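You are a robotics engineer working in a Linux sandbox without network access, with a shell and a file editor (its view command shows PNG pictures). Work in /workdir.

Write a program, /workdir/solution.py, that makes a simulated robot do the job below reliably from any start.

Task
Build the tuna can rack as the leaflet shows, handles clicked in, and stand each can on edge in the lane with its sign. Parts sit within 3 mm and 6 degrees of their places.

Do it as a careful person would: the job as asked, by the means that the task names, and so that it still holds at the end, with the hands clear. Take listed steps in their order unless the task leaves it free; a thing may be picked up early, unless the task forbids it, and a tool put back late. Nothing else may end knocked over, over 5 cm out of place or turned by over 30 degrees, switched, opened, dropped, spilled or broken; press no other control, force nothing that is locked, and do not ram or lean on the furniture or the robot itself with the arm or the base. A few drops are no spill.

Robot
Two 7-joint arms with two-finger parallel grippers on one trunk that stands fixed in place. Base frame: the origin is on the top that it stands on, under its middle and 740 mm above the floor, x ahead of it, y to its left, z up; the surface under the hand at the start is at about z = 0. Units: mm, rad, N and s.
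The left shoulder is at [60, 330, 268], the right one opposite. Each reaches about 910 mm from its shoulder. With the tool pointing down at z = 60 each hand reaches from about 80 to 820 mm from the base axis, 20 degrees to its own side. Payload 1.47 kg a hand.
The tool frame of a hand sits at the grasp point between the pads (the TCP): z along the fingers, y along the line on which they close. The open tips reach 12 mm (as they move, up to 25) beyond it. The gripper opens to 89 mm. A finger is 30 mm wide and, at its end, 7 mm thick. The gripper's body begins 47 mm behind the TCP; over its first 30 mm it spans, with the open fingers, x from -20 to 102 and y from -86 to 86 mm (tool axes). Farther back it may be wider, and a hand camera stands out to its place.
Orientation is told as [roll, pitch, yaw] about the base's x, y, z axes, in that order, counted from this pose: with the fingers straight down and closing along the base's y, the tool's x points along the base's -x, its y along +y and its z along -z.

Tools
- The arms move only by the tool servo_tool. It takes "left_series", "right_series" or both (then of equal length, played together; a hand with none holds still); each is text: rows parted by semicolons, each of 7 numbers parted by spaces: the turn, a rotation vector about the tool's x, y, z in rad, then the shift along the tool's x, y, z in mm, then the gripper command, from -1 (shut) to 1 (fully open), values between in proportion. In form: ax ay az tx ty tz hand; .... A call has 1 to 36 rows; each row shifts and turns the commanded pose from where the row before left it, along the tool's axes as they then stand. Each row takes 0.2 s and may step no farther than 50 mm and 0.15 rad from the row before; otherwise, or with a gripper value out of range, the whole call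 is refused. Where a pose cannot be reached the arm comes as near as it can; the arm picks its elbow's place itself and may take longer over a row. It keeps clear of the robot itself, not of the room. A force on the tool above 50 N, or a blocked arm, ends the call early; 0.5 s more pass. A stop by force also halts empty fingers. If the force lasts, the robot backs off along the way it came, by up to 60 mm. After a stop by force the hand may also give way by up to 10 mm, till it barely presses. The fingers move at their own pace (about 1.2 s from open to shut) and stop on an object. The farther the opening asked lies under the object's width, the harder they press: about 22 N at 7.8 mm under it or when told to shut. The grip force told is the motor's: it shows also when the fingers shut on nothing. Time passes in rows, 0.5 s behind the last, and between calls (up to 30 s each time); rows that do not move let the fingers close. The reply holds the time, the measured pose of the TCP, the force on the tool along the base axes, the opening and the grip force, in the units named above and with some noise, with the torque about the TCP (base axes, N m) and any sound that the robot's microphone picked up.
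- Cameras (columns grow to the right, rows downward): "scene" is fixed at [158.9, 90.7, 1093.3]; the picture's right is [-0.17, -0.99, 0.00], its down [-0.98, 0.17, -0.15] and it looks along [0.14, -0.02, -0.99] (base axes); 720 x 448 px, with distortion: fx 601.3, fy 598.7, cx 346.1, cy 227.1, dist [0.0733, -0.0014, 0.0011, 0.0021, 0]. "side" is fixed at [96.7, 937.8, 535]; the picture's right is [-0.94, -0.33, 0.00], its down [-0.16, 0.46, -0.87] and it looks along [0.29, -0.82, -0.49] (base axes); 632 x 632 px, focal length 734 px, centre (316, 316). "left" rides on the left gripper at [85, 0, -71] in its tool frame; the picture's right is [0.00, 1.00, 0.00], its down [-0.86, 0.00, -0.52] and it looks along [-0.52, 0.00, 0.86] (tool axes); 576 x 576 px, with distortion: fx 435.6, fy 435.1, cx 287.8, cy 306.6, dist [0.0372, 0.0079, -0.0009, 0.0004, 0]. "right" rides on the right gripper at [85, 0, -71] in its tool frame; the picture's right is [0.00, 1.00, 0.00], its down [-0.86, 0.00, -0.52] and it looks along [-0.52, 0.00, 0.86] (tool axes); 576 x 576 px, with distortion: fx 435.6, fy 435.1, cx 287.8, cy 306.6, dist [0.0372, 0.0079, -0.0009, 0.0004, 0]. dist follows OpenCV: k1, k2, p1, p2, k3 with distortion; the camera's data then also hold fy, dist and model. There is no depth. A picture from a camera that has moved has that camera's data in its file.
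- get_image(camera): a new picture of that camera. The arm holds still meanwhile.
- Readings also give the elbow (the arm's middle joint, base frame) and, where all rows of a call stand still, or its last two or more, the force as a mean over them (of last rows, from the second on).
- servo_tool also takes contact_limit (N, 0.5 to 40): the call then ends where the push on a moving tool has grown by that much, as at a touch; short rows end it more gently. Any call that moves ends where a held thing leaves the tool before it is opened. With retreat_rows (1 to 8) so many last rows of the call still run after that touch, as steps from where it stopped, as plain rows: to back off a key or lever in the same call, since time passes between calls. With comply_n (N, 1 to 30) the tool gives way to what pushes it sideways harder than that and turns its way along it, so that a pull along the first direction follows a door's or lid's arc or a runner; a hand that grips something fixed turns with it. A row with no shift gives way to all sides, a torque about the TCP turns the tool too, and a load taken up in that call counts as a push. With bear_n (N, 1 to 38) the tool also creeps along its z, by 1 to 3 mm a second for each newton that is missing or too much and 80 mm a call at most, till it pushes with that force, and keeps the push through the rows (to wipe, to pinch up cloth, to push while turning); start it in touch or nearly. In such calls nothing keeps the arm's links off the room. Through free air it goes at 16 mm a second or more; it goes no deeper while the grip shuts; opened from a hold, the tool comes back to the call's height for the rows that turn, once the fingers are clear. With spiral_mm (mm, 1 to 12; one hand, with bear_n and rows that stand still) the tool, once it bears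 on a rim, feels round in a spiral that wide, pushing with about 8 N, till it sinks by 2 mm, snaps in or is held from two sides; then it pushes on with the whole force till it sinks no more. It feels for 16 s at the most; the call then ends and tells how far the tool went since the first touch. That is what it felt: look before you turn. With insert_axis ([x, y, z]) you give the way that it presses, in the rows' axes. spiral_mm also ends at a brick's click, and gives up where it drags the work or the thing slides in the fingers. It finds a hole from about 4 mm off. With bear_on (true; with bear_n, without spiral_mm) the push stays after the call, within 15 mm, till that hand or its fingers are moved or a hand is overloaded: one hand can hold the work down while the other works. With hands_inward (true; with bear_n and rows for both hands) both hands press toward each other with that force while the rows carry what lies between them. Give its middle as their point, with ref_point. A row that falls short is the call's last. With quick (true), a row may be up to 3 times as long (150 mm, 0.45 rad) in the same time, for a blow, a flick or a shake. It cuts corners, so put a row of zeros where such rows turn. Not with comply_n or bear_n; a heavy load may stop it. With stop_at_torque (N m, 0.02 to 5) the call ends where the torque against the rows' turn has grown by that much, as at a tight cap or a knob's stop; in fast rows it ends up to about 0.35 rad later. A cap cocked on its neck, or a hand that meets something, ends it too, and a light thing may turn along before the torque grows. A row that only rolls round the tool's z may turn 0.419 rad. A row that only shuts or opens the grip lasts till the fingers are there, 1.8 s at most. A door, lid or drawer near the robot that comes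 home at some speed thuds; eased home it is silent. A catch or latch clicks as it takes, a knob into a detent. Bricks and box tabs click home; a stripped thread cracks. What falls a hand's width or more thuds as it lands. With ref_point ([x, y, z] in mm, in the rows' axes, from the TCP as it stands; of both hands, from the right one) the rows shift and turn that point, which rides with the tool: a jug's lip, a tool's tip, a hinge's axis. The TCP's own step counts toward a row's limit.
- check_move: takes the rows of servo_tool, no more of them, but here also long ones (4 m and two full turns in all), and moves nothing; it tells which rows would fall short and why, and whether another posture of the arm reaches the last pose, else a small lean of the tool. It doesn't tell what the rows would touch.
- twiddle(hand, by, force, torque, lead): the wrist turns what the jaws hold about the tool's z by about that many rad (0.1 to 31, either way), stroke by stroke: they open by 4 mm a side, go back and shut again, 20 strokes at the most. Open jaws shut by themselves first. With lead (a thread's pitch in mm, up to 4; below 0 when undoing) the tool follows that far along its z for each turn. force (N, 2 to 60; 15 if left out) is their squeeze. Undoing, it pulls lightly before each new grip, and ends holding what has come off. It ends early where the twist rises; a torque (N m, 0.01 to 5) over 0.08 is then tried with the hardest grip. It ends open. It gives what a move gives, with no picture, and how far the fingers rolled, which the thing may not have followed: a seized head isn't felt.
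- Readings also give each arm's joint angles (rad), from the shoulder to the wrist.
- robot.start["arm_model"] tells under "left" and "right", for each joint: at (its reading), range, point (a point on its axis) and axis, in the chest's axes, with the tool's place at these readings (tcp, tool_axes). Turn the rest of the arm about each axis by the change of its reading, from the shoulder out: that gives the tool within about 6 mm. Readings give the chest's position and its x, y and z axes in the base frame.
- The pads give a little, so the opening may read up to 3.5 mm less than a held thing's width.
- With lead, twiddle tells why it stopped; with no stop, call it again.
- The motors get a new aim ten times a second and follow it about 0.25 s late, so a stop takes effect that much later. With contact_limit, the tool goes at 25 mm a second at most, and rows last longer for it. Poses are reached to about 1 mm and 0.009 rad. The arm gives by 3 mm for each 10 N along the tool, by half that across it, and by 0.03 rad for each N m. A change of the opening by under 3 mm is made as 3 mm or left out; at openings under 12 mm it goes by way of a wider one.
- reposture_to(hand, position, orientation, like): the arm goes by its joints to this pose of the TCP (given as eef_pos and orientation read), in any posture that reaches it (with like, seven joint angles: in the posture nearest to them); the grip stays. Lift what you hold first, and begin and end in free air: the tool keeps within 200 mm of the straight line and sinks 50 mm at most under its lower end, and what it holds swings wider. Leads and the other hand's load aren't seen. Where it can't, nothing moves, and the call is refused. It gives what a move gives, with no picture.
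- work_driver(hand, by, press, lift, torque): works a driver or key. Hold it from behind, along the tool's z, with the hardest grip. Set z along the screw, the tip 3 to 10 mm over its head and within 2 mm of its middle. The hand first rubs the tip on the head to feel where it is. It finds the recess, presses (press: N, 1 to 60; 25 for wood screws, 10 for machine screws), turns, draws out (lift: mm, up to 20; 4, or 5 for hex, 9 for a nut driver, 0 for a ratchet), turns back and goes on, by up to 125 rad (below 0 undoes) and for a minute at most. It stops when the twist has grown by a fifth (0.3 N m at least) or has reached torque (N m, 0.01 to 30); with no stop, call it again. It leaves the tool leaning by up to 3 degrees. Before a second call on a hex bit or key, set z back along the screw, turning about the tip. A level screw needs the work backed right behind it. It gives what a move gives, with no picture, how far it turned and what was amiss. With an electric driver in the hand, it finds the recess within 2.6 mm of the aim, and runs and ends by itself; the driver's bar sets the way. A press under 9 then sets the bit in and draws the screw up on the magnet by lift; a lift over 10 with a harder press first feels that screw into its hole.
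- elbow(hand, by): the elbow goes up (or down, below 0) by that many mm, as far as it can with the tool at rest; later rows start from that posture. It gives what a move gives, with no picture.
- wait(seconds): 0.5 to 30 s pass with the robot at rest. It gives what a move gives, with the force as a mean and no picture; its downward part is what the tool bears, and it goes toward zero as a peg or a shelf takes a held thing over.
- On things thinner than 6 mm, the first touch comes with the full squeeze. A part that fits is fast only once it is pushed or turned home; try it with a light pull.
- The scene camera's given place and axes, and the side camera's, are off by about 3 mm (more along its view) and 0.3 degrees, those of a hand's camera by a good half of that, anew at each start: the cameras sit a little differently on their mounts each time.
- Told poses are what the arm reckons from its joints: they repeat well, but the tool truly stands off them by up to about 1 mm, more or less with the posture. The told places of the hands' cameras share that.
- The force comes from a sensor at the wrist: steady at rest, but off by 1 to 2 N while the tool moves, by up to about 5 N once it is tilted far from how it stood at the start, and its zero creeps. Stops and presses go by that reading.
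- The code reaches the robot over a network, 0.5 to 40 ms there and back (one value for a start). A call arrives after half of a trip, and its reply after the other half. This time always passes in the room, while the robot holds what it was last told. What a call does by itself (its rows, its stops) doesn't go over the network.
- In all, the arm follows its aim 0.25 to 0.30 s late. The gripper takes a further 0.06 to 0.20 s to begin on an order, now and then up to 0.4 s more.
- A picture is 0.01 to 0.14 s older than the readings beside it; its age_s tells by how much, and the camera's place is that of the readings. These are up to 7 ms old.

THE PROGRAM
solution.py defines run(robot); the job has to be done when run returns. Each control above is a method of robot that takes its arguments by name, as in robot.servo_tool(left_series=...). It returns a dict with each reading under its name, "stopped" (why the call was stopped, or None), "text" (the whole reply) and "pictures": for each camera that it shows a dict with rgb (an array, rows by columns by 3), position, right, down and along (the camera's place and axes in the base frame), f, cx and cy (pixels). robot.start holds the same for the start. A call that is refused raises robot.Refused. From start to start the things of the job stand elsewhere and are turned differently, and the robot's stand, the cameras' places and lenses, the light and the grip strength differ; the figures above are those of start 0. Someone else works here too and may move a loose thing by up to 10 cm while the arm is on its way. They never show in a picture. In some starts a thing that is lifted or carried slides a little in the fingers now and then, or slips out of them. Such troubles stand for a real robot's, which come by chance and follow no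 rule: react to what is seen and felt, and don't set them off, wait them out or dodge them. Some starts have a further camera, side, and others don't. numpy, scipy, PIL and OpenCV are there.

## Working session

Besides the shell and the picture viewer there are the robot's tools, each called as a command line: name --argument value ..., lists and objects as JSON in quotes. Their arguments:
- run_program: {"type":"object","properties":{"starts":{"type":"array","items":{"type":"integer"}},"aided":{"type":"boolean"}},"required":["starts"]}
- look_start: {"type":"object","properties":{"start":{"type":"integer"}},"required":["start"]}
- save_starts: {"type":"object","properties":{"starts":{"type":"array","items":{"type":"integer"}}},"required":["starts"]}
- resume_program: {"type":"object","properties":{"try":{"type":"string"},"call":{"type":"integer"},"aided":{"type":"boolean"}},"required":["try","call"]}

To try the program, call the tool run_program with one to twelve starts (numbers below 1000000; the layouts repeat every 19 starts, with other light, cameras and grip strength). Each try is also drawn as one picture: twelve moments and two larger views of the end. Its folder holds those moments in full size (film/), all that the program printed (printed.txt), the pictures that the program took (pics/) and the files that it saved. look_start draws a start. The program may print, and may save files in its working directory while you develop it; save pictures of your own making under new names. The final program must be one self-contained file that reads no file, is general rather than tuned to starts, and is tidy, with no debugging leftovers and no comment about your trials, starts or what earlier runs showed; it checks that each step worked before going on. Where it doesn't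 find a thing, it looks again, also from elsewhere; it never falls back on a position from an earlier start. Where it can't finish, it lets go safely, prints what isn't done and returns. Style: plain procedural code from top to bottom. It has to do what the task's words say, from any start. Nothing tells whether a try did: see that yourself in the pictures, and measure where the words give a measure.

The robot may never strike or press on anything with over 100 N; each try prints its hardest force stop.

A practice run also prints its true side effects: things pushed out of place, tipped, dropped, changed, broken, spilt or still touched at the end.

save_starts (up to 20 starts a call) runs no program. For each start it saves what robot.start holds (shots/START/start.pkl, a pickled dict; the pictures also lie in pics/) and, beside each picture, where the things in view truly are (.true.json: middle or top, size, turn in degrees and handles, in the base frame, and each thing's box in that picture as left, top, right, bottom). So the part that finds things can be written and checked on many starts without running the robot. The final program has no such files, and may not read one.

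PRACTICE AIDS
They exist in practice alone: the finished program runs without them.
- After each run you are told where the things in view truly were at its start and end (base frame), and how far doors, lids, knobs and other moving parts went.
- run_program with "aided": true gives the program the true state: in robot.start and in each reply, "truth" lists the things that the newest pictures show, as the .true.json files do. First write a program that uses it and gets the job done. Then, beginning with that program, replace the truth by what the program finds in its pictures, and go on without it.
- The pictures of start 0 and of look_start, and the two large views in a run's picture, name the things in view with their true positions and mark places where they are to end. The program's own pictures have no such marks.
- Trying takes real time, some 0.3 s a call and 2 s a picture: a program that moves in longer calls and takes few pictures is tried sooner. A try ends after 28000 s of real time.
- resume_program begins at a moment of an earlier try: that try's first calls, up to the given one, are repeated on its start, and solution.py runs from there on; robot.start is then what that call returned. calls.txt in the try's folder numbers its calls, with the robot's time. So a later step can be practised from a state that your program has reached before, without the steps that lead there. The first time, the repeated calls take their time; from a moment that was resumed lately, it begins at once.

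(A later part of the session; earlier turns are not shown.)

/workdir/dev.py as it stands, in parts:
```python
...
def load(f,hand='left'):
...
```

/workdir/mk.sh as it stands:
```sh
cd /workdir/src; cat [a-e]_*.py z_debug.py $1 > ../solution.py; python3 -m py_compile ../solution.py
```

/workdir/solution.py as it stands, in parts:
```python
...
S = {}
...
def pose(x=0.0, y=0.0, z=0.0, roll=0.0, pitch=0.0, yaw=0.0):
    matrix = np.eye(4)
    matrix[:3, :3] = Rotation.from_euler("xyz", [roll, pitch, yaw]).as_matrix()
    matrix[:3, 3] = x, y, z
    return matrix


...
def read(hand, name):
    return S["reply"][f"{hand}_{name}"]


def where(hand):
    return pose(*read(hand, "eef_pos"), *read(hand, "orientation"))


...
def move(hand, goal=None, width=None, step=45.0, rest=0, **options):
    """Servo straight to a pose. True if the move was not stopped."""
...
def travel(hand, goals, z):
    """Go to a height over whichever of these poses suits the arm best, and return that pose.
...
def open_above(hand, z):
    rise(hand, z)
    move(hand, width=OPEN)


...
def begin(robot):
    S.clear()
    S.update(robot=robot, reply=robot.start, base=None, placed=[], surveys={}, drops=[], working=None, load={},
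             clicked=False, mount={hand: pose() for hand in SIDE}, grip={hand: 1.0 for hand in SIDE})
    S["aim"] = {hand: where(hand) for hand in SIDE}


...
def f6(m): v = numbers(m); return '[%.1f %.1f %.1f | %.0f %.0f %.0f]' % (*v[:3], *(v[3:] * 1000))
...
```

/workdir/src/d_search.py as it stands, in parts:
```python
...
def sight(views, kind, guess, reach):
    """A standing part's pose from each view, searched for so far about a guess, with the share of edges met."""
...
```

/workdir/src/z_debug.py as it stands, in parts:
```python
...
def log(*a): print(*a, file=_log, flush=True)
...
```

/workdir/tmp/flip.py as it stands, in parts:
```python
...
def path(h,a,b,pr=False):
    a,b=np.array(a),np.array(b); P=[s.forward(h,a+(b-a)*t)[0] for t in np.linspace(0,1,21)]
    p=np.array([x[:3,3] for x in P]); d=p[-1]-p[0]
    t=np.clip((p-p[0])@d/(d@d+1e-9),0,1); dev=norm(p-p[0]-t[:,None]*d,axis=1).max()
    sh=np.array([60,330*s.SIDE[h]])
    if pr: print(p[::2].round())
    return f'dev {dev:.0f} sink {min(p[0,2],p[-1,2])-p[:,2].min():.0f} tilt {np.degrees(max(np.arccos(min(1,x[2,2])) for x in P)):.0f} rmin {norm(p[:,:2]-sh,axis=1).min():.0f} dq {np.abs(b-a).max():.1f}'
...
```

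```bash
cd /workdir; for f in $(grep -l "hardest press" runs/0*/log.txt); do echo $f $(grep -m1 "hardest press" $f | cut -c1-220); done; echo; grep -h "found panel" runs/024*/log.txt | awk -F'[' '{print NF-1}' | tr '\n' ' '; echo; grep -h "found rail" runs/024*/log.txt | awk -F'[' '{print NF-1}' | tr '\n' ' '; echo;  grep -h "found handle" runs/024*/log.txt | awk -F'[' '{print NF-1}' | tr '\n' ' '; ls tmp/ds | wc -l
```

```text
runs/024_start63/log.txt t1063.1 r [269.4 -625.0 117.9 | -401 107 3094] off [-0.9 -0.0 -0.8 | -38 13 16] F 0.4 -0.8 1.8 T 0.0 0.08 0.05 w 45.2 0.1 {'contact_limit': 5} STOP stopped in row 5 (right hand): the arm was blocked (hand on something
runs/024_start68/log.txt t1224.0 r [394.0 -580.9 132.7 | -208 -543 1609] off [-0.0 -0.0 -0.0 | 0 0 -0] F -1.4 0.7 1.2 T -0.18 -0.16 -0.06 w 45.2 0.0 {'contact_limit': 10} STOP stopped in row 2 (right hand): the arm was blocked (hand on someth

3 2 3 2 4 4 4 4 4 3 1 0 0 0 0 0 0 0 0 0 0 1 3 0 0 4 4 4 4 
2 2 1 2 2 3 2 1 2 3 2 1 1 2 2 
2 2 2 2 2 2 2 2 2 2 2 20
```

```bash
cd /workdir; for s in 57 58 59 60 61 62 63 65 66 67 68; do echo == $s; grep -E "^PICK [0-5] |found (panel|rail)|  sight (panel|rail)" runs/024_start$s/log.txt | awk '/PICK/{printf "| P%s ",$2} /found/{n=gsub(/\[/,""); printf "found%d ",n} /sight/{for(i=1;i<=NF;i++) if($i=="share") printf "%s ",$(i+1)}'; echo; done; grep "found rail" runs/024_start6[1-7]/log.txt | awk -F'[' 'NF==4' | cut -c1-250
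```

```text
== 57
| P0 found3 0.69 | P1 0.70 | P2 0.70 | P2 found2 0.71 | P3 0.69 | P4 found2 0.66 0.68 0.68 0.58 | P5 0.72 0.62 
== 58
| P0 found3 0.74 | P1 0.72 | P2 0.72 | P3 found2 0.73 | P4 found2 0.74 0.56 | P5 found1 0.75 0.55 
== 59
| P0 found4 0.72 | P1 0.72 | P2 0.75 | P3 0.70 | P4 found2 0.75 0.50 | P5 0.78 0.53 0.65 0.63 
== 60
| P0 found4 0.72 | P1 0.73 | P2 0.74 | P3 0.72 | P4 found2 0.66 0.60 | P5 0.76 0.57 
== 61
| P0 found4 0.77 | P1 0.73 | P2 0.77 | P3 0.72 | P4 found3 0.79 0.62 | P5 0.77 0.63 
== 62
| P0 found4 0.76 | P1 0.73 | P2 0.76 | P3 0.72 | P4 found2 0.74 0.52 | P5 0.78 0.57 | P5 found1 0.77 0.57 0.70 0.67 
== 63
| P0 found4 0.75 | P1 0.72 0.63 0.64 | P2 0.70 | P3 0.72 0.66 | P4 found2 0.70 0.52 | P5 0.76 0.52 
== 65
| P0 found4 0.76 | P1 0.75 | P2 0.73 | P3 0.75 | P4 found3 0.77 0.61 | P5 0.76 0.66 
== 66
| P0 found4 0.74 | P1 0.70 | P2 0.71 | P3 0.68 0.65 0.61 | P4 found2 0.78 0.65 | P5 0.72 0.57 
== 67
| P0 found4 0.74 | P1 0.74 | P2 0.74 | P3 0.75 | P4 found1 0.77 0.65 | P5 found1 0.78 0.55 
== 68
| P0 found4 0.72 | P1 0.71 | P2 0.70 | P3 0.71 | P4 found2 0.64 0.47 0.72 0.53 | P5 found2 0.74 0.49 0.64 0.63 
runs/024_start61/log.txt:  found rail None [244.5 481.0 10.0 | 0 0 1568] [289.7 480.7 10.0 | 0 0 1567] [424.4 565.8 10.0 | 0 0 -4]
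runs/024_start65/log.txt:  found rail None [244.8 432.3 10.0 | 0 0 1572] [289.9 432.4 10.0 | 0 0 1572] [392.5 517.2 10.0 | 0 0 -1]
```

```bash
cd /workdir; grep "found panel" runs/024_start58/log.txt | cut -c1-200; grep "found rail" runs/024_start68/log.txt | cut -c1-200; cat tmp/lg.py; awk '/^PICK 4/{f=1} f{print; n++} n>32{exit}' runs/024_start68/log.txt | cut -c1-175
```

```text
  found panel None [364.8 419.3 10.0 | 0 0 -2] [364.8 374.2 10.0 | 0 0 -2] [364.9 464.3 10.0 | 0 0 -1]
  found panel None [364.7 509.1 10.0 | 0 0 -2] [304.3 198.2 10.0 | 0 0 -11]
  found rail None [191.3 414.4 10.0 | 0 0 1586] [236.3 415.2 10.0 | 0 0 1585]
  found rail None [191.3 414.6 10.0 | 0 0 1586] [323.2 181.9 10.0 | 0 0 -6]
import sys,re
# compact log viewer: run, first pattern occurrence n, lines
L=open(f'/workdir/runs/{sys.argv[1]}/log.txt').read().split('\n')
idx=[i for i,l in enumerate(L) if re.search(sys.argv[2],l)]
i=idx[int(sys.argv[3])]; n=int(sys.argv[4]); keep=sys.argv[5] if len(sys.argv)>5 else ''
for l in L[i:i+n]:
    if keep and not re.search(keep,l): continue
    l=re.sub(r"off \[.*?\] ","",l); l=re.sub(r" T \S+ \S+ \S+","",l); l=l.replace("{'contact_limit': ","{"); l=re.sub(r'\s+',' ',l)
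    if ' rp ' in l: l=re.sub(r'\] \[(.*?)\]',lambda m:'] j5=%s'%m[1].split(', ')[4],l,count=1)
    print(l[:170])
PICK 4 rail None
  found rail None [191.3 414.4 10.0 | 0 0 1586] [236.3 415.2 10.0 | 0 0 1585]
   t209.0 l [298.1 19.4 170.3 | 0 -2 3131] off [0.2 -0.2 0.3 | -0 -2 -2] F -0.1 0.5 -0.1 T -0.07 -0.01 0.0 w 19.9 0.0   
   t210.8 l [298.2 19.5 170.0 | -1 -2 3133] off [0.1 -0.4 0.0 | -1 -2 0] F -0.1 0.2 0.0 T -0.03 -0.01 0.0 w 88.9 0.0   
   t211.5 l [298.6 18.7 200.6 | 2 0 3133] off [-0.3 0.4 0.6 | 2 0 0] F 0.0 0.0 0.0 T 0.01 0.0 -0.01 w 88.9 0.1   
   t216.6 l rp [171.3 414.2 200.0 | 0 0 15] [0.654, -0.937, -0.586, 2.714, 2.494, -1.194, 0.447] FAILED None w 88.9 
   t217.6 l rp [171.3 414.2 150.0 | 0 0 15] [0.487, -0.806, -0.656, 2.822, 2.615, -1.075, 0.286]  w 88.9 
   t218.4 l [171.1 414.2 154.8 | 2 2 17] off [-0.2 0.1 -15.2 | 2 2 2] F 0.0 0.0 -0.1 T 0.01 0.02 -0.01 w 88.9 0.1   
  look v018 left pick rail
  sight rail [192.3 414.0 9.9 | -0 -0 1586] moved [-0.5 -1.0 -0.1 | -0 -0 -0] share 0.64 truth-est 0.0 0.3 0.1 yaw 0.2 tilt 0
   t219.3 l [171.2 414.2 154.8 | 2 2 17] off [-0.1 0.0 -15.2 | 2 2 2] F 0.1 0.2 -0.1 T -0.02 0.02 0.0 w 88.9 0.0   
   t222.1 l rp [192.7 382.0 170.0 | 0 0 1586] [0.768, -0.834, -0.639, 2.772, 2.639, -1.148, 2.114]  w 88.9 
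   t223.0 l [192.1 382.1 123.3 | 3 2 1585] off [0.1 0.6 24.3 | 3 2 -1] F -0.1 0.2 0.1 T -0.01 -0.01 0.0 w 88.9 0.0   
  look v019 left pick rail
  sight rail [192.2 417.8 10.0 | 0 -0 1586] moved [3.8 0.0 0.0 | 0 -0 1] share 0.47 truth-est -3.8 0.2 -0.0 yaw 0.1 tilt 0
   t224.4 l [191.8 406.8 102.7 | -0 2 1583] off [-0.2 0.5 23.7 | -0 2 -3] F 0.2 0.1 0.2 T 0.0 0.04 0.01 w 23.8 0.0   
   t225.2 l [191.8 406.7 102.7 | -0 2 1583] off [-0.3 0.5 23.7 | -0 2 -3] F 0.0 0.0 0.2 T 0.01 0.0 0.01 w 23.8 0.2   
   t227.0 l [191.6 406.7 71.6 | 2 2 1583] off [-0.3 0.7 23.6 | 2 2 -3] F -0.2 0.1 0.2 T 0.0 -0.03 0.01 w 23.8 0.1 {'contact_limit': 6}  
   t228.1 l [191.5 406.7 71.6 | 2 2 1583] off [-0.3 0.8 23.6 | 2 2 -3] F -0.1 0.3 0.4 T -0.03 -0.03 0.01 w 0.0 19.2   
   t229.4 l [191.6 406.7 71.6 | 2 2 1583] off [-0.3 0.7 23.6 | 2 2 -3] F -0.1 0.2 0.1 T -0.02 -0.02 0.01 w 24.2 0.1   
   t230.6 l [192.1 406.7 193.7 | -3 0 1583] off [-0.3 0.2 23.7 | -3 0 -3] F 0.0 0.0 -0.2 T 0.02 -0.01 0.0 w 24.2 0.0   
   t232.1 l [192.3 406.7 193.7 | -2 0 1585] off [-0.3 0.0 23.7 | -2 0 -1] F 0.0 -0.1 0.0 T 0.03 0.0 0.0 w 88.9 0.1   
   t234.8 l rp [216.3 414.9 170.0 | 0 0 14] [0.686, -0.7, -0.764, 2.662, 2.62, -1.089, 0.332]  w 88.9 
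   t235.9 l [216.4 414.6 170.1 | -3 2 18] off [0.1 -0.3 0.1 | -3 2 4] F -0.4 0.0 0.2 T 0.02 -0.05 0.01 w 88.9 0.0   
  look v020 left pick rail
  sight rail [237.0 414.8 9.9 | -1 -0 1585] moved [-0.4 -0.7 -0.1 | -1 -0 0] share 0.72 truth-est -0.8 0.0 0.1 yaw 0.2 tilt 0
   t238.8 l rp [237.5 382.8 170.0 | 0 0 1585] [0.864, -0.646, -0.766, 2.637, 2.639, -1.063, 2.056]  w 88.9 
   t240.1 l [236.9 383.3 99.4 | 2 -4 1585] off [0.5 0.6 0.4 | 2 -4 0] F 0.0 0.0 0.1 T 0.0 0.01 0.01 w 88.9 0.1   
  look v021 left pick rail
  sight rail [237.1 414.7 10.2 | 1 -0 1585] moved [-0.1 -0.1 0.2 | 1 -0 -0] share 0.53 truth-est -0.6 0.2 -0.2 yaw 0.2 tilt 0
   t241.6 l [236.6 408.4 78.7 | -5 2 1583] off [0.6 0.6 -0.3 | -5 2 -2] F -0.3 -0.1 -0.2 T 0.02 -0.04 0.01 w 23.8 0.1   
   t242.3 l [236.5 408.3 78.7 | -3 2 1583] off [0.5 0.7 -0.3 | -3 2 -2] F -0.3 0.0 -0.1 T 0.01 -0.03 0.0 w 23.8 0.0   
   t244.1 l [236.7 407.8 48.3 | -3 2 1583] off [0.0 0.5 0.3 | -3 2 -2] F -0.2 -0.1 0.0 T 0.02 -0.02 0.01 w 23.8 0.0 {'contact_limit': 6}  
```

```bash
cd /workdir; python3 - <<'E'
import glob,re,numpy as np
for f in sorted(glob.glob('runs/01[89]*/log.txt')+glob.glob('runs/02*/log.txt')):
    prev={'l':0,'r':0}; pick=''; n=0
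    for l in open(f):
        if l.startswith('PICK'): pick=l.strip()
        m=re.match(r'   t([\d.]+) (\w) .*?\[(.*?)\] off \[(.*?)\|(.*?)\] F (\S+) (\S+) (\S+)',l)
        if m:
            o=np.array(m[4].split(),float); r=np.array(m[5].split(),float); F=np.linalg.norm([float(m[i]) for i in (6,7,8)]); e=np.linalg.norm(o)+np.linalg.norm(r)/20
            if e>4.5 and prev[m[2]]<=4.5 and F<8 and n<4: print(f[5:-8],pick,m[1],m[2],m[3],'off',o,r,'F%.0f'%F,'TOUCH' in l,'STOP' in l); n+=1
            prev[m[2]]=e
        elif ' rp ' in l: prev[l.split()[1]]=0
E
grep -n "STATE 4" runs/024_start68/log.txt; sed -n 128,140p runs/024_start68/calls.txt | cut -c1-200
```

```text
018_start23 PICK 8 sign blue 499.9 r 358.7 235.7 65.0 | 5 -4 -129 off [-0.1  1.   4.2] [ 5. -4.  1.] F7 False False
018_start23 PICK 9 sign yellow 538.0 r 300.6 243.4 65.1 | 3 -2 -115 off [0.1 1.4 4.6] [ 3. -2.  1.] F7 False False
018_start23 PICK 10 sign red 576.0 r 242.6 248.9 65.1 | 3 -5 -105 off [-0.   1.3  4.2] [ 3. -5.  1.] F7 False False
018_start26 PICK 4 rail None 211.9 l 179.9 380.4 124.3 | 4 0 1625 off [-0.1  0.1 25.3] [4. 0. 2.] F0 False False
019_start29 PICK 9 sign yellow 524.1 r 287.2 134.3 65.1 | -5 -4 2796 off [-0.  -1.2  4. ] [-5. -4. -1.] F7 False False
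019_start46 PICK 2 panel None 134.5 l 417.0 206.3 170.3 | -11 0 3100 off [-2.9 -9.3  0.1] [-6.  1. 21.] F1 False False
019_start47 PICK 8 sign blue 425.3 r 246.6 206.3 64.6 | 0 2 -1566 off [-0.7  1.2  4.2] [0. 2. 3.] F7 False False
019_start50 PICK 8 sign blue 409.9 r 206.8 204.6 65.1 | 2 -2 -1548 off [-1.1  0.8  4.3] [ 2. -2. -0.] F7 False False
021_start44 PICK 0 sign blue 187.6 r 279.0 -18.2 170.2 | 31 -4 1349 off [-76.9   1.2   0.2] [-11.  -1.  79.] F0 False False
023_start38 PICK 2 panel None 249.7 l 332.2 102.3 69.8 | 3 -0 -1895 off [-0.1  2.1  3.9] [3. 0. 2.] F8 False False
023_start40 PICK 4 rail None 1041.3 l 143.4 475.9 123.8 | -218 12 1614 off [ -3.  -53.4   3.3] [511. -22. -16.] F0 False False
023_start40 PICK 4 rail None 1059.2 l 136.2 490.9 117.2 | -304 14 1611 off [ -2.4 -44.5   3.3] [425. -19. -17.] F0 False False
023_start40 PICK 4 rail None 1081.1 l 148.3 448.6 127.9 | -162 5 1609 off [ -3.6 -58.2   3.1] [567. -24. -25.] F1 False False
023_start40 PICK 4 rail None 1098.6 l 151.0 420.9 129.4 | -143 5 1611 off [ -3.4 -59.7   2.3] [586. -25. -23.] F1 False False
023_start46 PICK 2 panel None 309.4 l 353.8 85.0 168.8 | -4 44 3075 off [ 5.4 -0.6 -1.2] [-4. 44.  4.] F1 False False
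023_start48 PICK 4 rail None 625.1 l 226.1 394.7 176.8 | 26 -169 21 off [  0.2  -0.7 -23.2] [  26. -169.   -0.] F0 False False
023_start48 PICK 5 rail None 676.2 l 225.4 381.0 198.7 | 3 -2 -12 off [-0.4 -0.6 28.7] [ 3. -2.  1.] F1 False False
023_start48 PICK 5 rail None 847.0 l 194.3 410.6 118.0 | -315 -2 1559 off [ -0.1 -12.3   3.9] [123.  -3.   0.] F1 False False
024_start59 PICK 8 sign blue 1390.8 l 592.3 309.1 279.7 | -9 14 3095 off [ 1.4  3.3 -0.3] [ -9.  14. -14.] F8 False False
024_start59 PICK 8 sign blue 1497.3 r 263.1 -136.2 125.8 | -637 -10 1550 off [-0.4  0.5 32.1] [-1.  5.  1.] F2 False False
024_start60 PICK 5 rail None 266.9 l 227.2 372.4 152.8 | 2 -3 34 off [ -0.   -0.6 -17.2] [ 2. -3.  5.] F0 False False
024_start61 PICK 10 sign red 649.1 r 252.9 252.8 65.2 | 7 -2 -127 off [0.8 1.4 4.8] [ 7. -2. -1.] F8 False False
024_start62 PICK 8 sign blue 679.9 r 332.3 -292.0 133.4 | -49 609 -3121 off [-9.5 -0.  -7.6] [  16. -178.  -10.] F2 False False
024_start62 PICK 8 sign blue 1293.8 r 272.9 -460.7 137.1 | -690 61 1199 off [-0.5 -2.7 -2.3] [57. -4. -0.] F2 False False
024_start62 PICK 8 sign blue 1297.0 r 283.1 -465.0 123.9 | -689 59 1199 off [  0.1  -1.9 -19.5] [58. -6. -2.] F2 False False
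024_start62 PICK 12 can blue 2272.4 r 616.9 -275.2 276.5 | -35 -4 1801 off [ 3.8 -0.9  5.8] [ 5. -2.  7.] F1 False False
024_start63 PICK 8 sign blue 853.4 r 301.6 -409.7 120.5 | -417 -98 -35 off [  6.9 -26.2  -5.1] [309.  71.  37.] F1 False False
024_start63 PICK 8 sign blue 872.6 r 326.6 -300.4 137.7 | 86 -639 -63 off [ 3.1  0.6 -2.1] [-9. 58.  0.] F2 False False
024_start64 PICK 3 panel None 636.0 l 487.0 59.9 207.9 | -4 -2 1447 off [ 4.5 -2.  -0. ] [-2. -2. 12.] F1 False False
024_start64 PICK 3 panel None 1453.8 l 194.9 497.4 68.5 | -44 35 1648 off [ 0.2 -1.1  3.9] [  3.   1. -22.] F2 False False
024_start64 PICK 3 panel None 1464.8 l 205.4 359.0 121.2 | -42 38 1667 off [-0.3  0.  38.1] [ 4.  3. -3.] F2 False False
024_start64 PICK 3 panel None 1836.7 l 202.5 146.4 99.8 | -754 -7 1496 off [-2.1  0.  58.9] [ 1. -6.  2.] F1 False False
024_start66 PICK 8 sign blue 606.9 r 251.3 204.8 65.3 | 2 2 -1564 off [0.2 0.5 4.4] [2. 2. 0.] F7 False False
024_start67 PICK 4 rail None 239.4 l 217.8 385.0 170.7 | 52 -134 -132 off [ -0.2  -0.3 -29.3] [  52. -134.   -3.] F0 False False
024_start67 PICK 5 rail None 303.1 l 225.3 381.5 199.7 | 2 0 -16 off [ 0.3 -0.3 29.7] [ 2.  0. -3.] F0 False False
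024_start67 PICK 8 sign blue 684.0 r 340.9 115.1 65.3 | 2 -3 -339 off [1.1 1.2 4.3] [ 2. -3. -1.] F7 False False
024_start67 PICK 9 sign yellow 708.4 r 214.6 -334.7 109.4 | -2 1 1576 off [0.2 0.4 8.4] [-2.  1.  2.] F0 False False
024_start68 PICK 4 rail None 218.4 l 171.1 414.2 154.8 | 2 2 17 off [ -0.2   0.1 -15.2] [2. 2. 2.] F0 False False
024_start68 PICK 4 rail None 223.0 l 192.1 382.1 123.3 | 3 2 1585 off [ 0.1  0.6 24.3] [ 3.  2. -1.] F0 False False
024_start68 PICK 5 rail None 296.9 l 171.1 414.3 155.2 | 0 0 16 off [ -0.2   0.  -14.8] [0. 0. 1.] F0 False False
024_start68 PICK 5 rail None 301.7 l 192.7 382.0 121.4 | 1 -2 1585 off [-0.1 -0.  22.4] [ 1. -2. -0.] F1 False False
194:STATE 4 after call 139
128 188.7 s servo_tool
129 189.4 s servo_tool
130 190.5 s servo_tool
131 191.9 s servo_tool
132 193.7 s servo_tool
133 196.3 s servo_tool
134 197.8 s servo_tool
135 198.8 s servo_tool
136 200.3 s servo_tool
137 201.5 s servo_tool
138 204.2 s servo_tool
139 205.4 s servo_tool
140 209.0 s servo_tool
```

```bash
cd /workdir; cat > src/ex12.py <<'E'

RESUME = ('024_start68', 4)
def run(robot):
    begin(robot); h = 'left'
    def t(tag):
        r = S['reply']; print(tag, f6(where(h)), 'off', f6(inv(S['aim'][h]) @ where(h)), read(h, 'joint angles'), r['stopped'], {k: v for k, v in r.items() if k not in ('text','pictures','truth','stopped') and not k.startswith(('left','right','chest'))})
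    print(np.array(robot.start['arm_model'][h]['range']).T)
    open_above(h, 170)
    travel(h, [pose(171.3, 414.2, 0, yaw=0.015)], 170); t('A'); print(S['reply']['text'][:900])
    S['aim'][h] = where(h); move(h, pose(171.3, 414.2, 170, yaw=0.015), rest=2); t('A2')
    travel(h, [pose(192.7, 382, 0, yaw=1.586)], 99); t('B'); print(S['reply']['text'][:900])
    S['aim'][h] = where(h); move(h, pose(192.7, 382, 99, yaw=1.586), rest=2); t('B2')
    S['aim'][h] = where(h); move(h, pose(192.7, 382, 170, yaw=1.586), rest=2); t('B3')
    S['aim'][h] = where(h); move(h, pose(192.7, 382, 99, yaw=1.586), rest=2, step=15); t('B4')
    S['aim'][h] = where(h); move(h, pose(192.7, 382, 170, yaw=1.586), rest=2); t('B5')
E
sh mk.sh ex12.py; cp solution.py keep/sol_tmp.py
```

```text
(no output)
```

resume_program --try "024_start68" --call 139

```text
start 68: the program ran to its end; ended at 226 s after 30 calls; force stops 0; side effects: none; picture: runs/025_start68/film.png
truly, at the start (base frame, mm): can rack base middle [285.0, 100.0, 7.0], turned -90.0 degrees; lane panel middle [361.0, 496.0, 30.0], turned 1.0 degrees; lane panel middle [361.0, 451.0, 30.0], turned 1.0 degrees; lane panel middle [362.0, 406.0, 30.0], turned 1.0 degrees; lane panel middle [363.0, 361.0, 30.0], turned 1.0 degrees; cross rail middle [237.0, 414.0, 27.0], turned -89.0 degrees; cross rail middle [192.0, 413.0, 27.0], turned -89.0 degrees; brine sign middle [215.0, -201.0, 28.0], turned -88.0 degrees; brine tuna can middle [409.0, -280.0, 43.0], turned -178.0 degrees; brine tuna can middle [314.0, -113.0, 43.0], turned -178.0 degrees; oil sign middle [218.0, -286.0, 28.0], turned -88.0 degrees; oil tuna can middle [404.0, -110.0, 43.0], turned -178.0 degrees; oil tuna can middle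 [316.0, -197.0, 43.0], turned -178.0 degrees; chilli sign middle [213.0, -116.0, 28.0], turned -88.0 degrees; chilli tuna can middle [406.0, -195.0, 43.0], turned -178.0 degrees; chilli tuna can middle [319.0, -282.0, 43.0], turned -178.0 degrees
truly, at the end (base frame, mm): can rack base middle [288.0, 100.0, 7.0], turned -90.0 degrees; lane panel middle [299.0, 18.0, 26.0], turned 0.0 degrees; lane panel middle [300.0, 128.0, 26.0], turned 0.0 degrees; lane panel middle [300.0, 183.0, 26.0], turned 0.0 degrees; lane panel middle [300.0, 73.0, 26.0], turned 0.0 degrees; cross rail middle [237.0, 414.0, 27.0], turned -89.0 degrees; cross rail middle [192.0, 414.0, 27.0], turned -89.0 degrees; brine sign middle [215.0, -201.0, 28.0], turned -88.0 degrees; brine tuna can middle [409.0, -280.0, 43.0], turned -178.0 degrees; brine tuna can middle [314.0, -113.0, 43.0], turned -178.0 degrees; oil sign middle [218.0, -286.0, 28.0], turned -88.0 degrees; oil tuna can middle [404.0, -110.0, 43.0], turned -178.0 degrees; oil tuna can middle [316.0, -197.0, 43.0], turned -178.0 degrees; chilli sign middle [213.0, -116.0, 28.0], turned -88.0 degrees; chilli tuna can middle [406.0, -195.0, 43.0], turned -178.0 degrees; chilli tuna can middle [319.0, -282.0, 43.0], turned -178.0 degrees
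que: [-0.01, 0.02, 0.0]
left_gripper_width: 88.9
left_finger_force: 0.1
left_joint angles: [0.482, -0.826, -0.649, 2.813, 2.621, -1.096, 0.276]
left_elbow: [-91.1, 445.0, 498.2]
left hand out of reach, approached as far as the arm can: row 1 (row 1: the arm would meet the robot's body; short by 15.0 mm and 0.0 rad)
right_eef_pos: [329.8, -380.6, 250.2]
right_orientation: [-0.002, 0.002, -1.569]
right_wrist_force: [-0.4, 0.3, -0.4]
right_ft_torque: [-0.04, -0.07, 0.0]
right_gripper_width: 88.9
right_finger_force: 0.1
right_joint angles: [-0.175, -0.709, -0.009, 2.58, -0.005, 1.274, -1.752]
right_elbow: [-89.0, -303.9, 525.0]
left joints allow a turn about the tool's z of: [0.524, 0.0]
chest position: [-0.1, -0.1, 268.0]
chest axes: [[1.0, 0.0, 0.0], [0.0
A2 [171.0 414.3 154.9 | -2 -3 14] off [-0.3 0.1 -15.1 | -2 -3 -1] [0.482, -0.824, -0.649, 2.813, 2.621, -1.096, 0.276] None {'time_s': 216.5}
B [192.3 381.7 122.9 | -2 -2 1587] off [-0.3 0.4 23.9 | -2 -2 1] [0.78, -0.75, -0.723, 2.866, 2.562, -0.97, 2.149] None {'time_s': 221.0}
time_s: 221.0
left_eef_pos: [192.3, 381.7, 122.9]
left_orientation: [-0.002, -0.002, 1.587]
left_wrist_force: [0.0, 0.0, -0.1]
left_ft_torque: [0.01, 0.01, 0.0]
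left_gripper_width: 88.9
left_finger_force: 0.1
left_joint angles: [0.78, -0.75, -0.723, 2.866, 2.562, -0.97, 2.149]
left_elbow: [-37.0, 475.2, 509.0]
left hand out of reach, approached as far as the arm can: row 2 (row 2: the arm would meet the robot's body; short by 24.0 mm and 0.0 rad)
right_eef_pos: [329.8, -380.7, 250.2]
right_orientation: [-0.002, 0.002, -1.569]
right_wrist_force: [-0.3, 0.1, -0.2]
right_ft_torque: [-0.02, -0.04, 0.0]
right_gripper_width: 88.9
right_finger_force: 0.0
right_joint angles: [-0.175, -0.709, -0.009, 2.58, -0.005, 1.274, -1.752]
right_elbow: [-89.0, -303.9, 525.0]
left joints allow a turn about the tool's z of: [0.524, 0.0]
chest position: [-0.1, -0.1, 268.0]
chest axes: [[1.0, 0.0, 0.0], [0.0, 1
B2 [192.3 381.7 122.9 | -0 -2 1587] off [-0.3 0.4 23.9 | 0 -2 1] [0.78, -0.749, -0.723, 2.864, 2.562, -0.97, 2.149] None {'time_s': 221.7}
B3 [192.7 382.2 170.5 | -2 0 1587] off [0.2 -0.0 0.5 | -2 0 1] [0.77, -0.838, -0.635, 2.773, 2.635, -1.147, 2.121] None {'time_s': 223.0}
B4 [192.8 382.3 120.6 | 0 0 1587] off [0.3 -0.1 21.6 | 0 0 1] [0.787, -0.744, -0.735, 2.866, 2.555, -0.962, 2.152] None {'time_s': 224.4}
B5 [192.0 382.3 169.7 | -2 -2 1587] off [0.3 0.7 -0.3 | -2 -2 1] [0.754, -0.831, -0.63, 2.775, 2.642, -1.143, 2.107] None {'time_s': 225.7}
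```

```bash
cd /workdir; head -c 700 runs/025_start68/printed.txt; echo; python3 tmp/lg.py 024_start67 "^PICK 9" 0 48 | cut -c1-150; echo; python3 tmp/lg.py 018_start26 "^PICK 4" 0 26 | cut -c1-150
```

```text
[[-3.054 -2.025 -3.054 -0.052 -3.054 -1.658 -3.054]
 [ 3.054  2.059  3.054  3.159  3.054  3.107  3.054]]
A [171.1 414.3 155.0 | -2 -3 16] off [-0.2 0.1 -15.0 | -2 -3 1] [0.482, -0.826, -0.649, 2.813, 2.621, -1.096, 0.276] None {'time_s': 215.8}
time_s: 215.8
left_eef_pos: [171.1, 414.3, 155.0]
left_orientation: [-0.002, -0.003, 0.016]
left_wrist_force: [0.1, 0.2, 0.0]
left_ft_torque: [-0.01, 0.02, 0.0]
left_gripper_width: 88.9
left_finger_force: 0.1
left_joint angles: [0.482, -0.826, -0.649, 2.813, 2.621, -1.096, 0.276]
left_elbow: [-91.1, 445.0, 498.2]
left hand out of reach, approached as far as the arm can: row 1 (row 1: the arm would meet the robot's body; short by 15.0 mm and 0.0 rad)
r
PICK 9 sign yellow
 t686.3 r [340.4 113.9 170.0 | 4 -3 -339] F -0.2 -0.2 0.2 w 20.0 0.1 
 t688.1 r [340.4 114.2 169.9 | 4 -3 -339] F -0.3 0.0 -0.1 w 88.8 0.0 
 t692.3 r rp [373.4 -290.1 340.0 | 0 0 2020] j5=-0.005 w 88.8 
 t693.5 r [373.3 -289.9 339.8 | 0 3 2023] F 0.1 0.3 -0.2 w 88.8 0.0 
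 look v048 right pick sign
 t697.1 r rp [286.6 -109.9 340.0 | 0 0 -1122] j5=-0.002 w 88.8 
 t698.3 r [286.9 -110.1 339.6 | 2 -2 -1126] F 0.0 -0.1 -0.1 w 88.8 0.1 
 look v049 right pick sign
 found sign yellow [215.0 -334.9 10.0 | 0 0 1574]
 t699.6 r [286.9 -110.1 339.6 | 2 -2 -1126] F 0.2 -0.1 -0.2 w 88.8 0.0 
 t706.1 r rp [215.0 -334.9 200.0 | 0 0 1574] j5=2.59 FAILED None w 88.8 
 t707.4 r rp [215.0 -334.9 150.0 | 0 0 1574] j5=2.608 w 88.8 
 t708.4 r [214.6 -334.7 109.4 | -2 1 1576] F 0.1 0.0 0.1 w 88.8 0.0 
 look v050 right pick sign
 sight sign [215.4 -333.3 9.9 | -0 0 1573] moved [1.7 -0.4 -0.1 | -0 0 -1] share 0.75 truth-est -1.7 0.4 0.1 yaw -0.1 tilt 0
 t709.8 r [214.5 -334.7 108.4 | -3 1 1576] F 0.1 0.1 0.2 w 23.7 0.1 
 t710.6 r [214.5 -334.7 108.4 | -3 0 1576] F -0.1 0.2 0.1 w 23.7 0.2 
 t712.4 r [214.5 -335.1 78.5 | -2 1 1576] F 0.0 0.3 0.1 w 23.7 0.0 {6} 
 t713.6 r [214.5 -335.1 78.5 | -2 1 1576] F 0.0 0.1 0.1 w 0.0 22.6 
 t715.0 r [214.5 -335.1 78.4 | -2 1 1576] F 0.2 0.3 0.1 w 24.0 0.1 
 t716.1 r [215.1 -335.4 198.1 | -5 0 1576] F -0.3 0.4 -0.1 w 24.0 0.2 
 t717.9 r [217.4 -335.1 195.7 | -5 -2 1578] F 10.0 -1.2 -7.9 w 86.4 0.0 
 t718.7 r [214.6 -334.4 227.4 | 0 0 1576] F 0.0 0.1 -0.1 w 88.8 0.0 
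 t723.0 r rp [373.4 -290.1 340.0 | 0 0 2020] j5=-0.002 w 88.8 
 t724.1 r [373.6 -290.2 340.5 | 0 -1 2021] F 0.1 0.3 -0.1 w 88.8 0.0 
 look v051 right pick sign
 t727.8 r rp [286.6 -109.9 340.0 | 0 0 -1122] j5=-0.009 w 88.8 
 t729.0 r [286.7 -109.9 340.0 | 0 -4 -1128] F 0.1 0.0 0.0 w 88.8 0.0 
 look v052 right pick sign
 found sign yellow [215.1 -334.9 10.0 | 0 0 1571]
 t730.3 r [286.7 -109.9 340.0 | 0 -4 -1128] F 0.1 -0.1 -0.2 w 88.8 0.1 
 t736.9 r rp [215.1 -334.9 200.0 | 0 0 1571] j5=2.59 FAILED None w 88.8 
 t738.1 r rp [215.1 -334.9 150.0 | 0 0 1571] j5=2.608 w 88.8 
 t739.1 r [215.2 -334.8 108.7 | 2 0 1576] F 0.2 0.2 0.0 w 88.8 0.0 
 look v053 right pick sign
 sight sign [215.6 -333.5 9.9 | -0 0 1572] moved [1.3 -0.5 -0.1 | -0 0 1] share 0.76 truth-est -1.5 0.6 0.1 yaw -0.1 tilt 0
 t740.6 r [215.1 -334.8 108.7 | 0 0 1573] F 0.2 0.3 -0.2 w 24.3 0.1 
 t741.4 r [215.1 -334.8 108.7 | 0 -2 1573] F 0.1 0.3 -0.1 w 24.3 0.1 
 t743.1 r [214.8 -334.9 78.4 | 2 0 1573] F 0.0 0.2 0.0 w 24.3 0.1 {6} 
 t744.7 r [214.7 -335.1 79.2 | 0 0 1573] F 0.0 0.1 0.0 w 0.0 20.2 
 t746.1 r [214.7 -335.1 79.2 | 2 0 1573] F 0.1 0.1 0.0 w 24.0 0.1 
 t747.3 r [215.0 -335.4 197.6 | -2 -2 1573] F 0.2 0.1 -0.3 w 24.0 0.2 
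 t749.1 r [217.6 -335.2 195.4 | -6 -2 1572] F 9.9 -0.4 -8.0 w 86.4 0.1 
 t749.9 r [215.1 -335.3 227.8 | 0 -2 1572] F 0.0 0.3 -0.3 w 88.8 0.1 
 t753.9 r rp [360.4 -263.1 280.0 | 0 0 2020] j5=0.016 w 88.8 
 t755.1 r [360.2 -263.0 280.5 | -2 -3 2023] F 0.2 0.2 -0.3 w 88.8 0.0 
 look v054 right pick sign

PICK 4 rail None
 found rail None [178.3 412.4 10.0 | 0 0 1623] [223.2 414.8 10.0 | 0 0 1623]
 t207.0 l [342.3 99.7 199.1 | 4 2 -1669] F 0.0 0.1 -0.2 w 20.0 0.0 
 t210.7 l rp [180.0 380.5 200.0 | 0 0 1623] j5=2.635 w 20.0 
 t211.9 l [179.9 380.4 124.3 | 4 0 1625] F 0.0 0.0 -0.1 w 20.0 0.1 
 look v019 left pick rail
 sight rail [179.2 409.6 10.0 | 0 -0 1626] moved [-2.8 -0.8 -0.0 | 0 -0 3] share 0.46 truth-est 3.4 1.0 0.0 yaw -0.2 tilt 0
 t213.4 l [179.3 403.0 104.3 | 4 0 1625] F 0.1 -0.2 0.2 w 24.0 0.0 
 t214.1 l [179.3 403.0 104.2 | 4 0 1625] F 0.2 -0.2 0.2 w 24.0 0.0 
 t215.9 l [179.0 402.5 73.7 | 4 0 1625] F 0.3 0.0 0.0 w 24.0 0.0 {6} 
 t217.5 l [178.9 402.4 73.6 | 4 0 1625] F -0.1 0.0 0.0 w 0.0 22.5 
 t218.7 l [178.9 402.4 73.6 | 4 0 1625] F 0.0 0.3 -0.1 w 24.0 0.0 
 t219.8 l [179.5 402.7 195.7 | 0 0 1625] F 0.0 0.1 -0.1 w 24.0 0.0 
 t220.9 l rp [224.9 382.9 170.0 | 0 0 1623] j5=2.585 w 24.0 
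 t222.2 l [224.9 383.0 99.1 | 3 0 1625] F 0.4 0.0 0.2 w 24.0 0.0 
 look v020 left pick rail
 sight rail [224.0 415.2 10.0 | 0 -0 1624] moved [0.3 -0.8 0.0 | 0 -0 1] share 0.49 truth-est 0.9 1.0 -0.0 yaw -0.0 tilt 0
 t223.2 l [223.9 408.3 79.5 | 4 3 1625] F 0.6 -0.3 0.1 w 24.0 0.1 
 t224.0 l [223.7 408.0 79.2 | 3 0 1625] F 0.3 -0.1 0.0 w 24.0 0.0 
 t225.8 l [224.5 408.0 47.8 | 3 2 1625] F 0.2 -0.3 -0.1 w 24.0 0.1 {6} 
 t227.5 l [224.3 408.0 47.7 | 3 2 1625] F -0.5 -0.4 0.1 w 5.9 27.3 
 t228.5 l [224.4 407.9 67.8 | 2 0 1623] F 0.1 0.1 -0.4 w 5.9 27.4 
 t229.7 l [224.2 408.6 200.1 | 3 2 1625] F 0.2 0.0 -0.4 w 5.9 27.5 
 t236.4 l rp [260.5 32.8 200.0 | 0 0 3043] j5=0.0 w 5.9 
 t238.0 l [260.6 33.4 99.9 | 0 0 3042] F 0.1 -0.1 -0.2 w 5.9 27.1 
 look v021 left put rail
```

```bash
cd /workdir; python3 tmp/lg.py 024_start67 "^PICK 9" 0 90 | tail -42 | cut -c1-150; echo; python3 tmp/lg.py 019_start29 "^PICK 9" 0 14 | cut -c1-150; grep -h "^PICK 9" -A6 runs/019_start29/log.txt | grep " rp " | cut -c1-200; python3 - <<'E'
import json,glob,numpy as np
for s in range(19):
    seen={}
    for f in glob.glob(f'shots/{s}/pics/*.true.json'):
        j=json.load(open(f)); L=j if isinstance(j,list) else j.get('things',j)
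        for t in L: seen[(t['name'],tuple(t['centre']))]=t
    o=[]
    for (n,c),t in seen.items():
        d=np.hypot(c[0]-60,abs(c[1])-330)
        if d<200: o.append((n,c[:2],round(d),t['yaw']))
    print(s,o)
E
```

```text
 t757.4 r rp [393.1 -169.6 280.0 | 0 0 -2693] j5=-0.003 w 88.8 
 t758.6 r [392.7 -169.3 280.5 | -3 0 -2693] F 0.0 0.1 -0.4 w 88.8 0.1 
 look v055 right pick sign
 t761.0 r rp [299.6 -136.9 280.0 | 0 0 -1122] j5=-0.003 w 88.8 
 t762.2 r [299.6 -137.2 280.2 | 5 0 -1122] F 0.2 0.1 -0.3 w 88.8 0.0 
 look v056 right pick sign
 found can yellow [315.7 -249.9 10.0 | 0 0 0] [405.7 -164.6 10.0 | 0 0 3141]
 fallen sign [214.7 -335.4 9.7 | 3 14 1557] core [ 214.8 -335.1 27.7]
 true [339.0, 114.0, 23.0] 160.0 0
 true [215.0, -335.0, 28.0] -90.0 0
 true [215.0, -165.0, 28.0] -90.0 0
 GRAB
 t780.1 r rp [214.9 -334.8 200.0 | 0 0 1557] j5=2.484 FAILED None w 88.8 
 t781.2 r rp [214.9 -334.8 150.0 | 0 0 1557] j5=2.592 w 88.8 
 t782.4 r [214.2 -335.0 140.2 | 0 2 1557] F 0.3 0.2 -0.1 w 88.8 0.1 
 t784.2 r [214.2 -335.0 140.2 | 0 2 1557] F 0.2 0.2 -0.2 w 17.3 0.0 
 t785.1 r [214.8 -334.2 130.8 | 7 14 1557] F 0.2 0.2 -0.1 w 17.3 0.0 {5} 
 t788.9 r [215.0 -334.3 68.4 | 7 14 1557] F 0.3 0.3 -0.2 w 17.3 0.1 {4} 
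 t791.3 r [214.8 -335.3 50.1 | 7 14 1557] F 0.4 0.2 -0.2 w 17.3 0.0 {3} 
 t792.7 r [215.2 -335.2 50.0 | 5 14 1557] F 1.5 0.3 -0.1 w 6.1 27.5 
 t797.3 r [215.2 -335.4 130.5 | 7 12 1557] F 0.3 0.2 -0.6 w 6.1 27.5 {10} 
 grabbed [-0.0 0.0 -41.0 | 0 0 -0]
 t798.3 r [215.0 -335.9 199.7 | 2 3 1557] F 0.2 0.0 -0.5 w 6.1 27.0 
 t805.4 r rp [287.6 132.6 200.0 | 0 0 -338] j5=0.009 w 6.1 
 t806.7 r [287.5 132.5 123.0 | 2 0 -337] F 0.2 0.1 -0.3 w 6.1 27.1 
 look v057 right put sign
 base [257.8 47.6 14.2 | -8 -0 2805] moved [-0.1 0.1 0.0 | -8 -0 1] share 0.70 truth-est 0.9 -0.1 -0.2 yaw 0.3 tilt 0
 t807.7 r [290.2 140.5 122.5 | 0 0 -337] F 0.4 0.6 -0.2 w 6.1 27.4 
 t810.4 r [290.1 140.6 69.6 | 0 1 -335] F 0.2 0.2 -0.2 w 6.1 27.0 {5} 
 t812.9 r [290.0 140.4 54.3 | 2 0 -337] F 0.3 0.1 0.1 w 6.1 27.1 {3} TOUCH 
 slide -0.9
 REGRIP
 t814.0 r [290.0 140.4 54.2 | 0 0 -335] F 0.1 0.1 -0.3 w 12.8 0.0 
 t815.6 r [290.1 140.3 89.6 | 2 0 -337] F 0.1 0.2 -0.5 w 12.8 0.1 
 t816.6 r [290.2 140.4 170.7 | 2 0 -337] F 0.3 -0.3 -0.3 w 12.8 0.0 
 t818.4 r [290.4 140.3 170.3 | 2 0 -337] F 0.0 0.1 -0.1 w 88.8 0.0 
 t819.2 r rp [290.3 140.5 170.0 | 0 0 -337] j5=0.003 w 88.8 
 t820.6 r [290.5 140.5 105.2 | 2 0 -337] F 0.1 0.2 -0.2 w 88.8 0.1 
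 look v058 right put sign
 sight sign [289.9 141.1 14.1 | 0 0 -336] moved [-0.6 0.4 -0.1 | 0 0 0] share 0.90 truth-est 0.1 -0.1 -0.1 yaw 0.3 tilt 0
 t822.1 r [289.9 141.1 85.5 | 0 -2 -335] F 0.2 0.1 -0.4 w 24.3 0.0 
 t822.9 r [289.8 141.0 85.3 | -2 -2 -335] F 0.1 0.1 -0.3 w 24.3 0.0 

PICK 9 sign yellow
 found sign yellow [214.7 -334.0 10.0 | 0 0 1577]
 t480.6 r [337.6 114.4 199.0 | 2 0 2798] F 0.7 -0.5 -0.8 w 20.0 0.0 
 t485.0 r rp [214.7 -334.0 200.0 | 0 0 -1565] j5=2.644 w 20.0 
 t486.5 r [214.7 -334.3 101.1 | 2 -2 -1564] F 0.4 -0.6 0.4 w 20.0 0.2 
 look v037 right pick sign
 sight sign [213.9 -335.2 9.8 | -0 0 -1571] moved [1.2 -0.8 -0.2 | -0 0 -6] share 0.78 truth-est -0.2 1.1 0.2 yaw 0.0 tilt 0
 t487.9 r [213.8 -335.3 81.1 | 2 -2 -1574] F 0.2 -0.4 0.0 w 23.9 0.2 
 t488.6 r [213.9 -335.3 81.2 | 2 -2 -1573] F 0.2 -0.6 0.1 w 23.9 0.1 
 t490.4 r [213.6 -335.8 51.0 | 2 -4 -1574] F 0.3 -0.6 0.5 w 23.9 0.1 {6} 
 t491.5 r [214.3 -335.6 51.2 | 3 -2 -1573] F 2.4 -0.4 0.4 w 6.0 19.3 
 t492.5 r [213.8 -335.3 71.4 | 1 -3 -1573] F 0.3 -0.5 0.3 w 6.0 19.1 
 t493.6 r [213.8 -335.1 200.2 | 0 -2 -1572] F 0.2 -0.8 -0.3 w 6.0 19.5 
 t500.3 r rp [286.1 133.2 200.0 | 0 0 2798] j5=0.002 w 6.0 
   t485.0 r rp [214.7 -334.0 200.0 | 0 0 -1565] [1.166, -0.848, -0.644, 2.679, 2.644, -1.239, 2.445]  w 20.0 
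0 []
1 [('cross rail', (195.0, 430.0), 168, -90.0), ('oil sign', (215.0, -285.0), 161, -90.0)]
2 [('cross rail', (195.0, 430.0), 168, -90.0), ('oil sign', (215.0, -285.0), 161, -90.0)]
3 [('cross rail', (248.0, 373.0), 193, -88.0)]
4 []
5 [('cross rail', (195.0, 430.0), 168, -90.0), ('oil sign', (215.0, -285.0), 161, -90.0)]
6 [('cross rail', (193.0, 426.0), 164, -92.0), ('oil sign', (216.0, -287.0), 162, -91.0)]
7 [('cross rail', (223.0, 416.0), 184, -87.0), ('cross rail', (178.0, 414.0), 145, -87.0), ('oil sign', (220.0, -273.0), 170, -90.0)]
8 []
9 []
10 [('cross rail', (244.0, 381.0), 191, -91.0), ('cross rail', (199.0, 382.0), 148, -91.0), ('brine sign', (215.0, -250.0), 174, -90.0), ('oil sign', (215.0, -335.0), 155, -90.0)]
11 [('cross rail', (237.0, 414.0), 196, -89.0), ('cross rail', (192.0, 413.0), 156, -89.0), ('oil sign', (218.0, -286.0), 164, -88.0)]
12 [('oil sign', (215.0, -235.0), 182, -90.0)]
13 [('cross rail', (250.0, 383.0), 197, -92.0), ('oil sign', (241.0, -321.0), 181, -95.0)]
14 [('cross rail', (238.0, 418.0), 199, -90.0), ('cross rail', (193.0, 418.0), 159, -90.0), ('brine sign', (212.0, -204.0), 197, -89.0), ('oil sign', (213.0, -289.0), 158, -89.0)]
15 [('cross rail', (232.0, 419.0), 194, -89.0), ('cross rail', (187.0, 418.0), 155, -89.0), ('brine sign', (211.0, -201.0), 199, -91.0), ('oil sign', (210.0, -286.0), 156, -91.0)]
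16 [('cross rail', (231.0, 419.0), 193, -87.0), ('cross rail', (186.0, 416.0), 153, -87.0), ('oil sign', (215.0, -285.0), 161, -90.0)]
17 [('cross rail', (245.0, 380.0), 192, -90.0)]
18 [('cross rail', (196.0, 433.0), 171, -92.0), ('oil sign', (215.0, -285.0), 161, -90.0)]
```

```bash
cd /workdir; cat > tmp/t15.py <<'E'
import sys,re; sys.path.insert(0,'/workdir')
from dev import *
out={'panel':[], 'rail':[]}
for d in sorted(glob.glob('/workdir/runs/024_start*')):
    L=open(d+'/log.txt').read().split('\n')
    for i,l in enumerate(L):
        m=re.match(r'  sight (panel|rail) \[(.*?)\]',l)
        if m and L[i-1].startswith('  look') and 'pick' in L[i-1]:
            v=load(d+'/'+L[i-1].split()[1])
            if v['hand'][2,3]>130: continue
            n=np.array(m[2].replace('|','').split(),float); P=pose(*n[:3],*n[3:]/1000)
            out[m[1]].append([round(max(sight([v],k,P@pose(x),6)[0][1] for x in (-9,0,9)),2) for k in ('panel','rail')])
for k,v in out.items(): v=np.array(v); print(k,len(v),'as panel',np.sort(v[:,0])[[0,1,len(v)//2,-2,-1]],'as rail',np.sort(v[:,1])[[0,1,len(v)//2,-2,-1]])
E
python3 tmp/t15.py; grep -h "  sight" runs/024*/log.txt runs/023*/log.txt | awk '{for(i=1;i<=NF;i++) if($i=="share") print $2,$(i+1)}' | sort | awk '{a[$1]=a[$1]" "$2} END{for(k in a) print k,a[k]}' | cut -c1-330
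```

```text
panel 49 as panel [0.68 0.68 0.72 0.77 0.77] as rail [0.58 0.59 0.63 0.68 0.7 ]
rail 24 as panel [0.39 0.39 0.44 0.49 0.5 ] as rail [0.48 0.5  0.57 0.66 0.68]
can  0.12 0.22 0.26 0.62 0.64 0.64 0.65 0.66 0.68 0.69 0.69 0.69 0.70 0.70 0.71 0.71 0.71 0.71 0.72 0.72 0.72 0.72 0.72 0.72 0.73 0.74 0.74 0.74 0.75 0.75 0.75 0.76 0.77 0.78 0.78 0.78
rail  0.20 0.20 0.26 0.47 0.49 0.50 0.52 0.52 0.52 0.53 0.53 0.53 0.54 0.55 0.55 0.55 0.56 0.57 0.57 0.57 0.57 0.57 0.57 0.58 0.58 0.60 0.60 0.61 0.61 0.62 0.62 0.63 0.63 0.63 0.63 0.63 0.64 0.64 0.65 0.65 0.65 0.65 0.66 0.66 0.66 0.66 0.67 0.67 0.68 0.68 0.70 0.70 0.70 0.70 0.71 0.71 0.72 0.72 0.72 0.72 0.72 0.74 0.74 0.74 0.75
panel  0.61 0.61 0.62 0.63 0.64 0.65 0.66 0.66 0.66 0.68 0.68 0.68 0.68 0.68 0.68 0.68 0.69 0.69 0.69 0.69 0.70 0.70 0.70 0.70 0.70 0.70 0.70 0.70 0.70 0.71 0.71 0.71 0.71 0.71 0.71 0.71 0.72 0.72 0.72 0.72 0.72 0.72 0.72 0.72 0.72 0.72 0.72 0.72 0.73 0.73 0.73 0.73 0.73 0.73 0.73 0.73 0.73 0.73 0.73 0.74 0.74 0.74 0.74 0.74 0.7
handle  0.50 0.50 0.51 0.51 0.51 0.51 0.51 0.52 0.52 0.52 0.53 0.56 0.56 0.57 0.57 0.57 0.57 0.58 0.58 0.59 0.59 0.60
sign  0.17 0.17 0.17 0.25 0.26 0.27 0.29 0.31 0.32 0.33 0.34 0.40 0.53 0.57 0.62 0.63 0.66 0.68 0.68 0.69 0.70 0.71 0.71 0.71 0.71 0.72 0.72 0.72 0.72 0.73 0.74 0.75 0.75 0.75 0.75 0.76 0.76 0.77 0.77 0.77 0.77 0.78 0.80 0.81 0.82 0.83 0.90
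```

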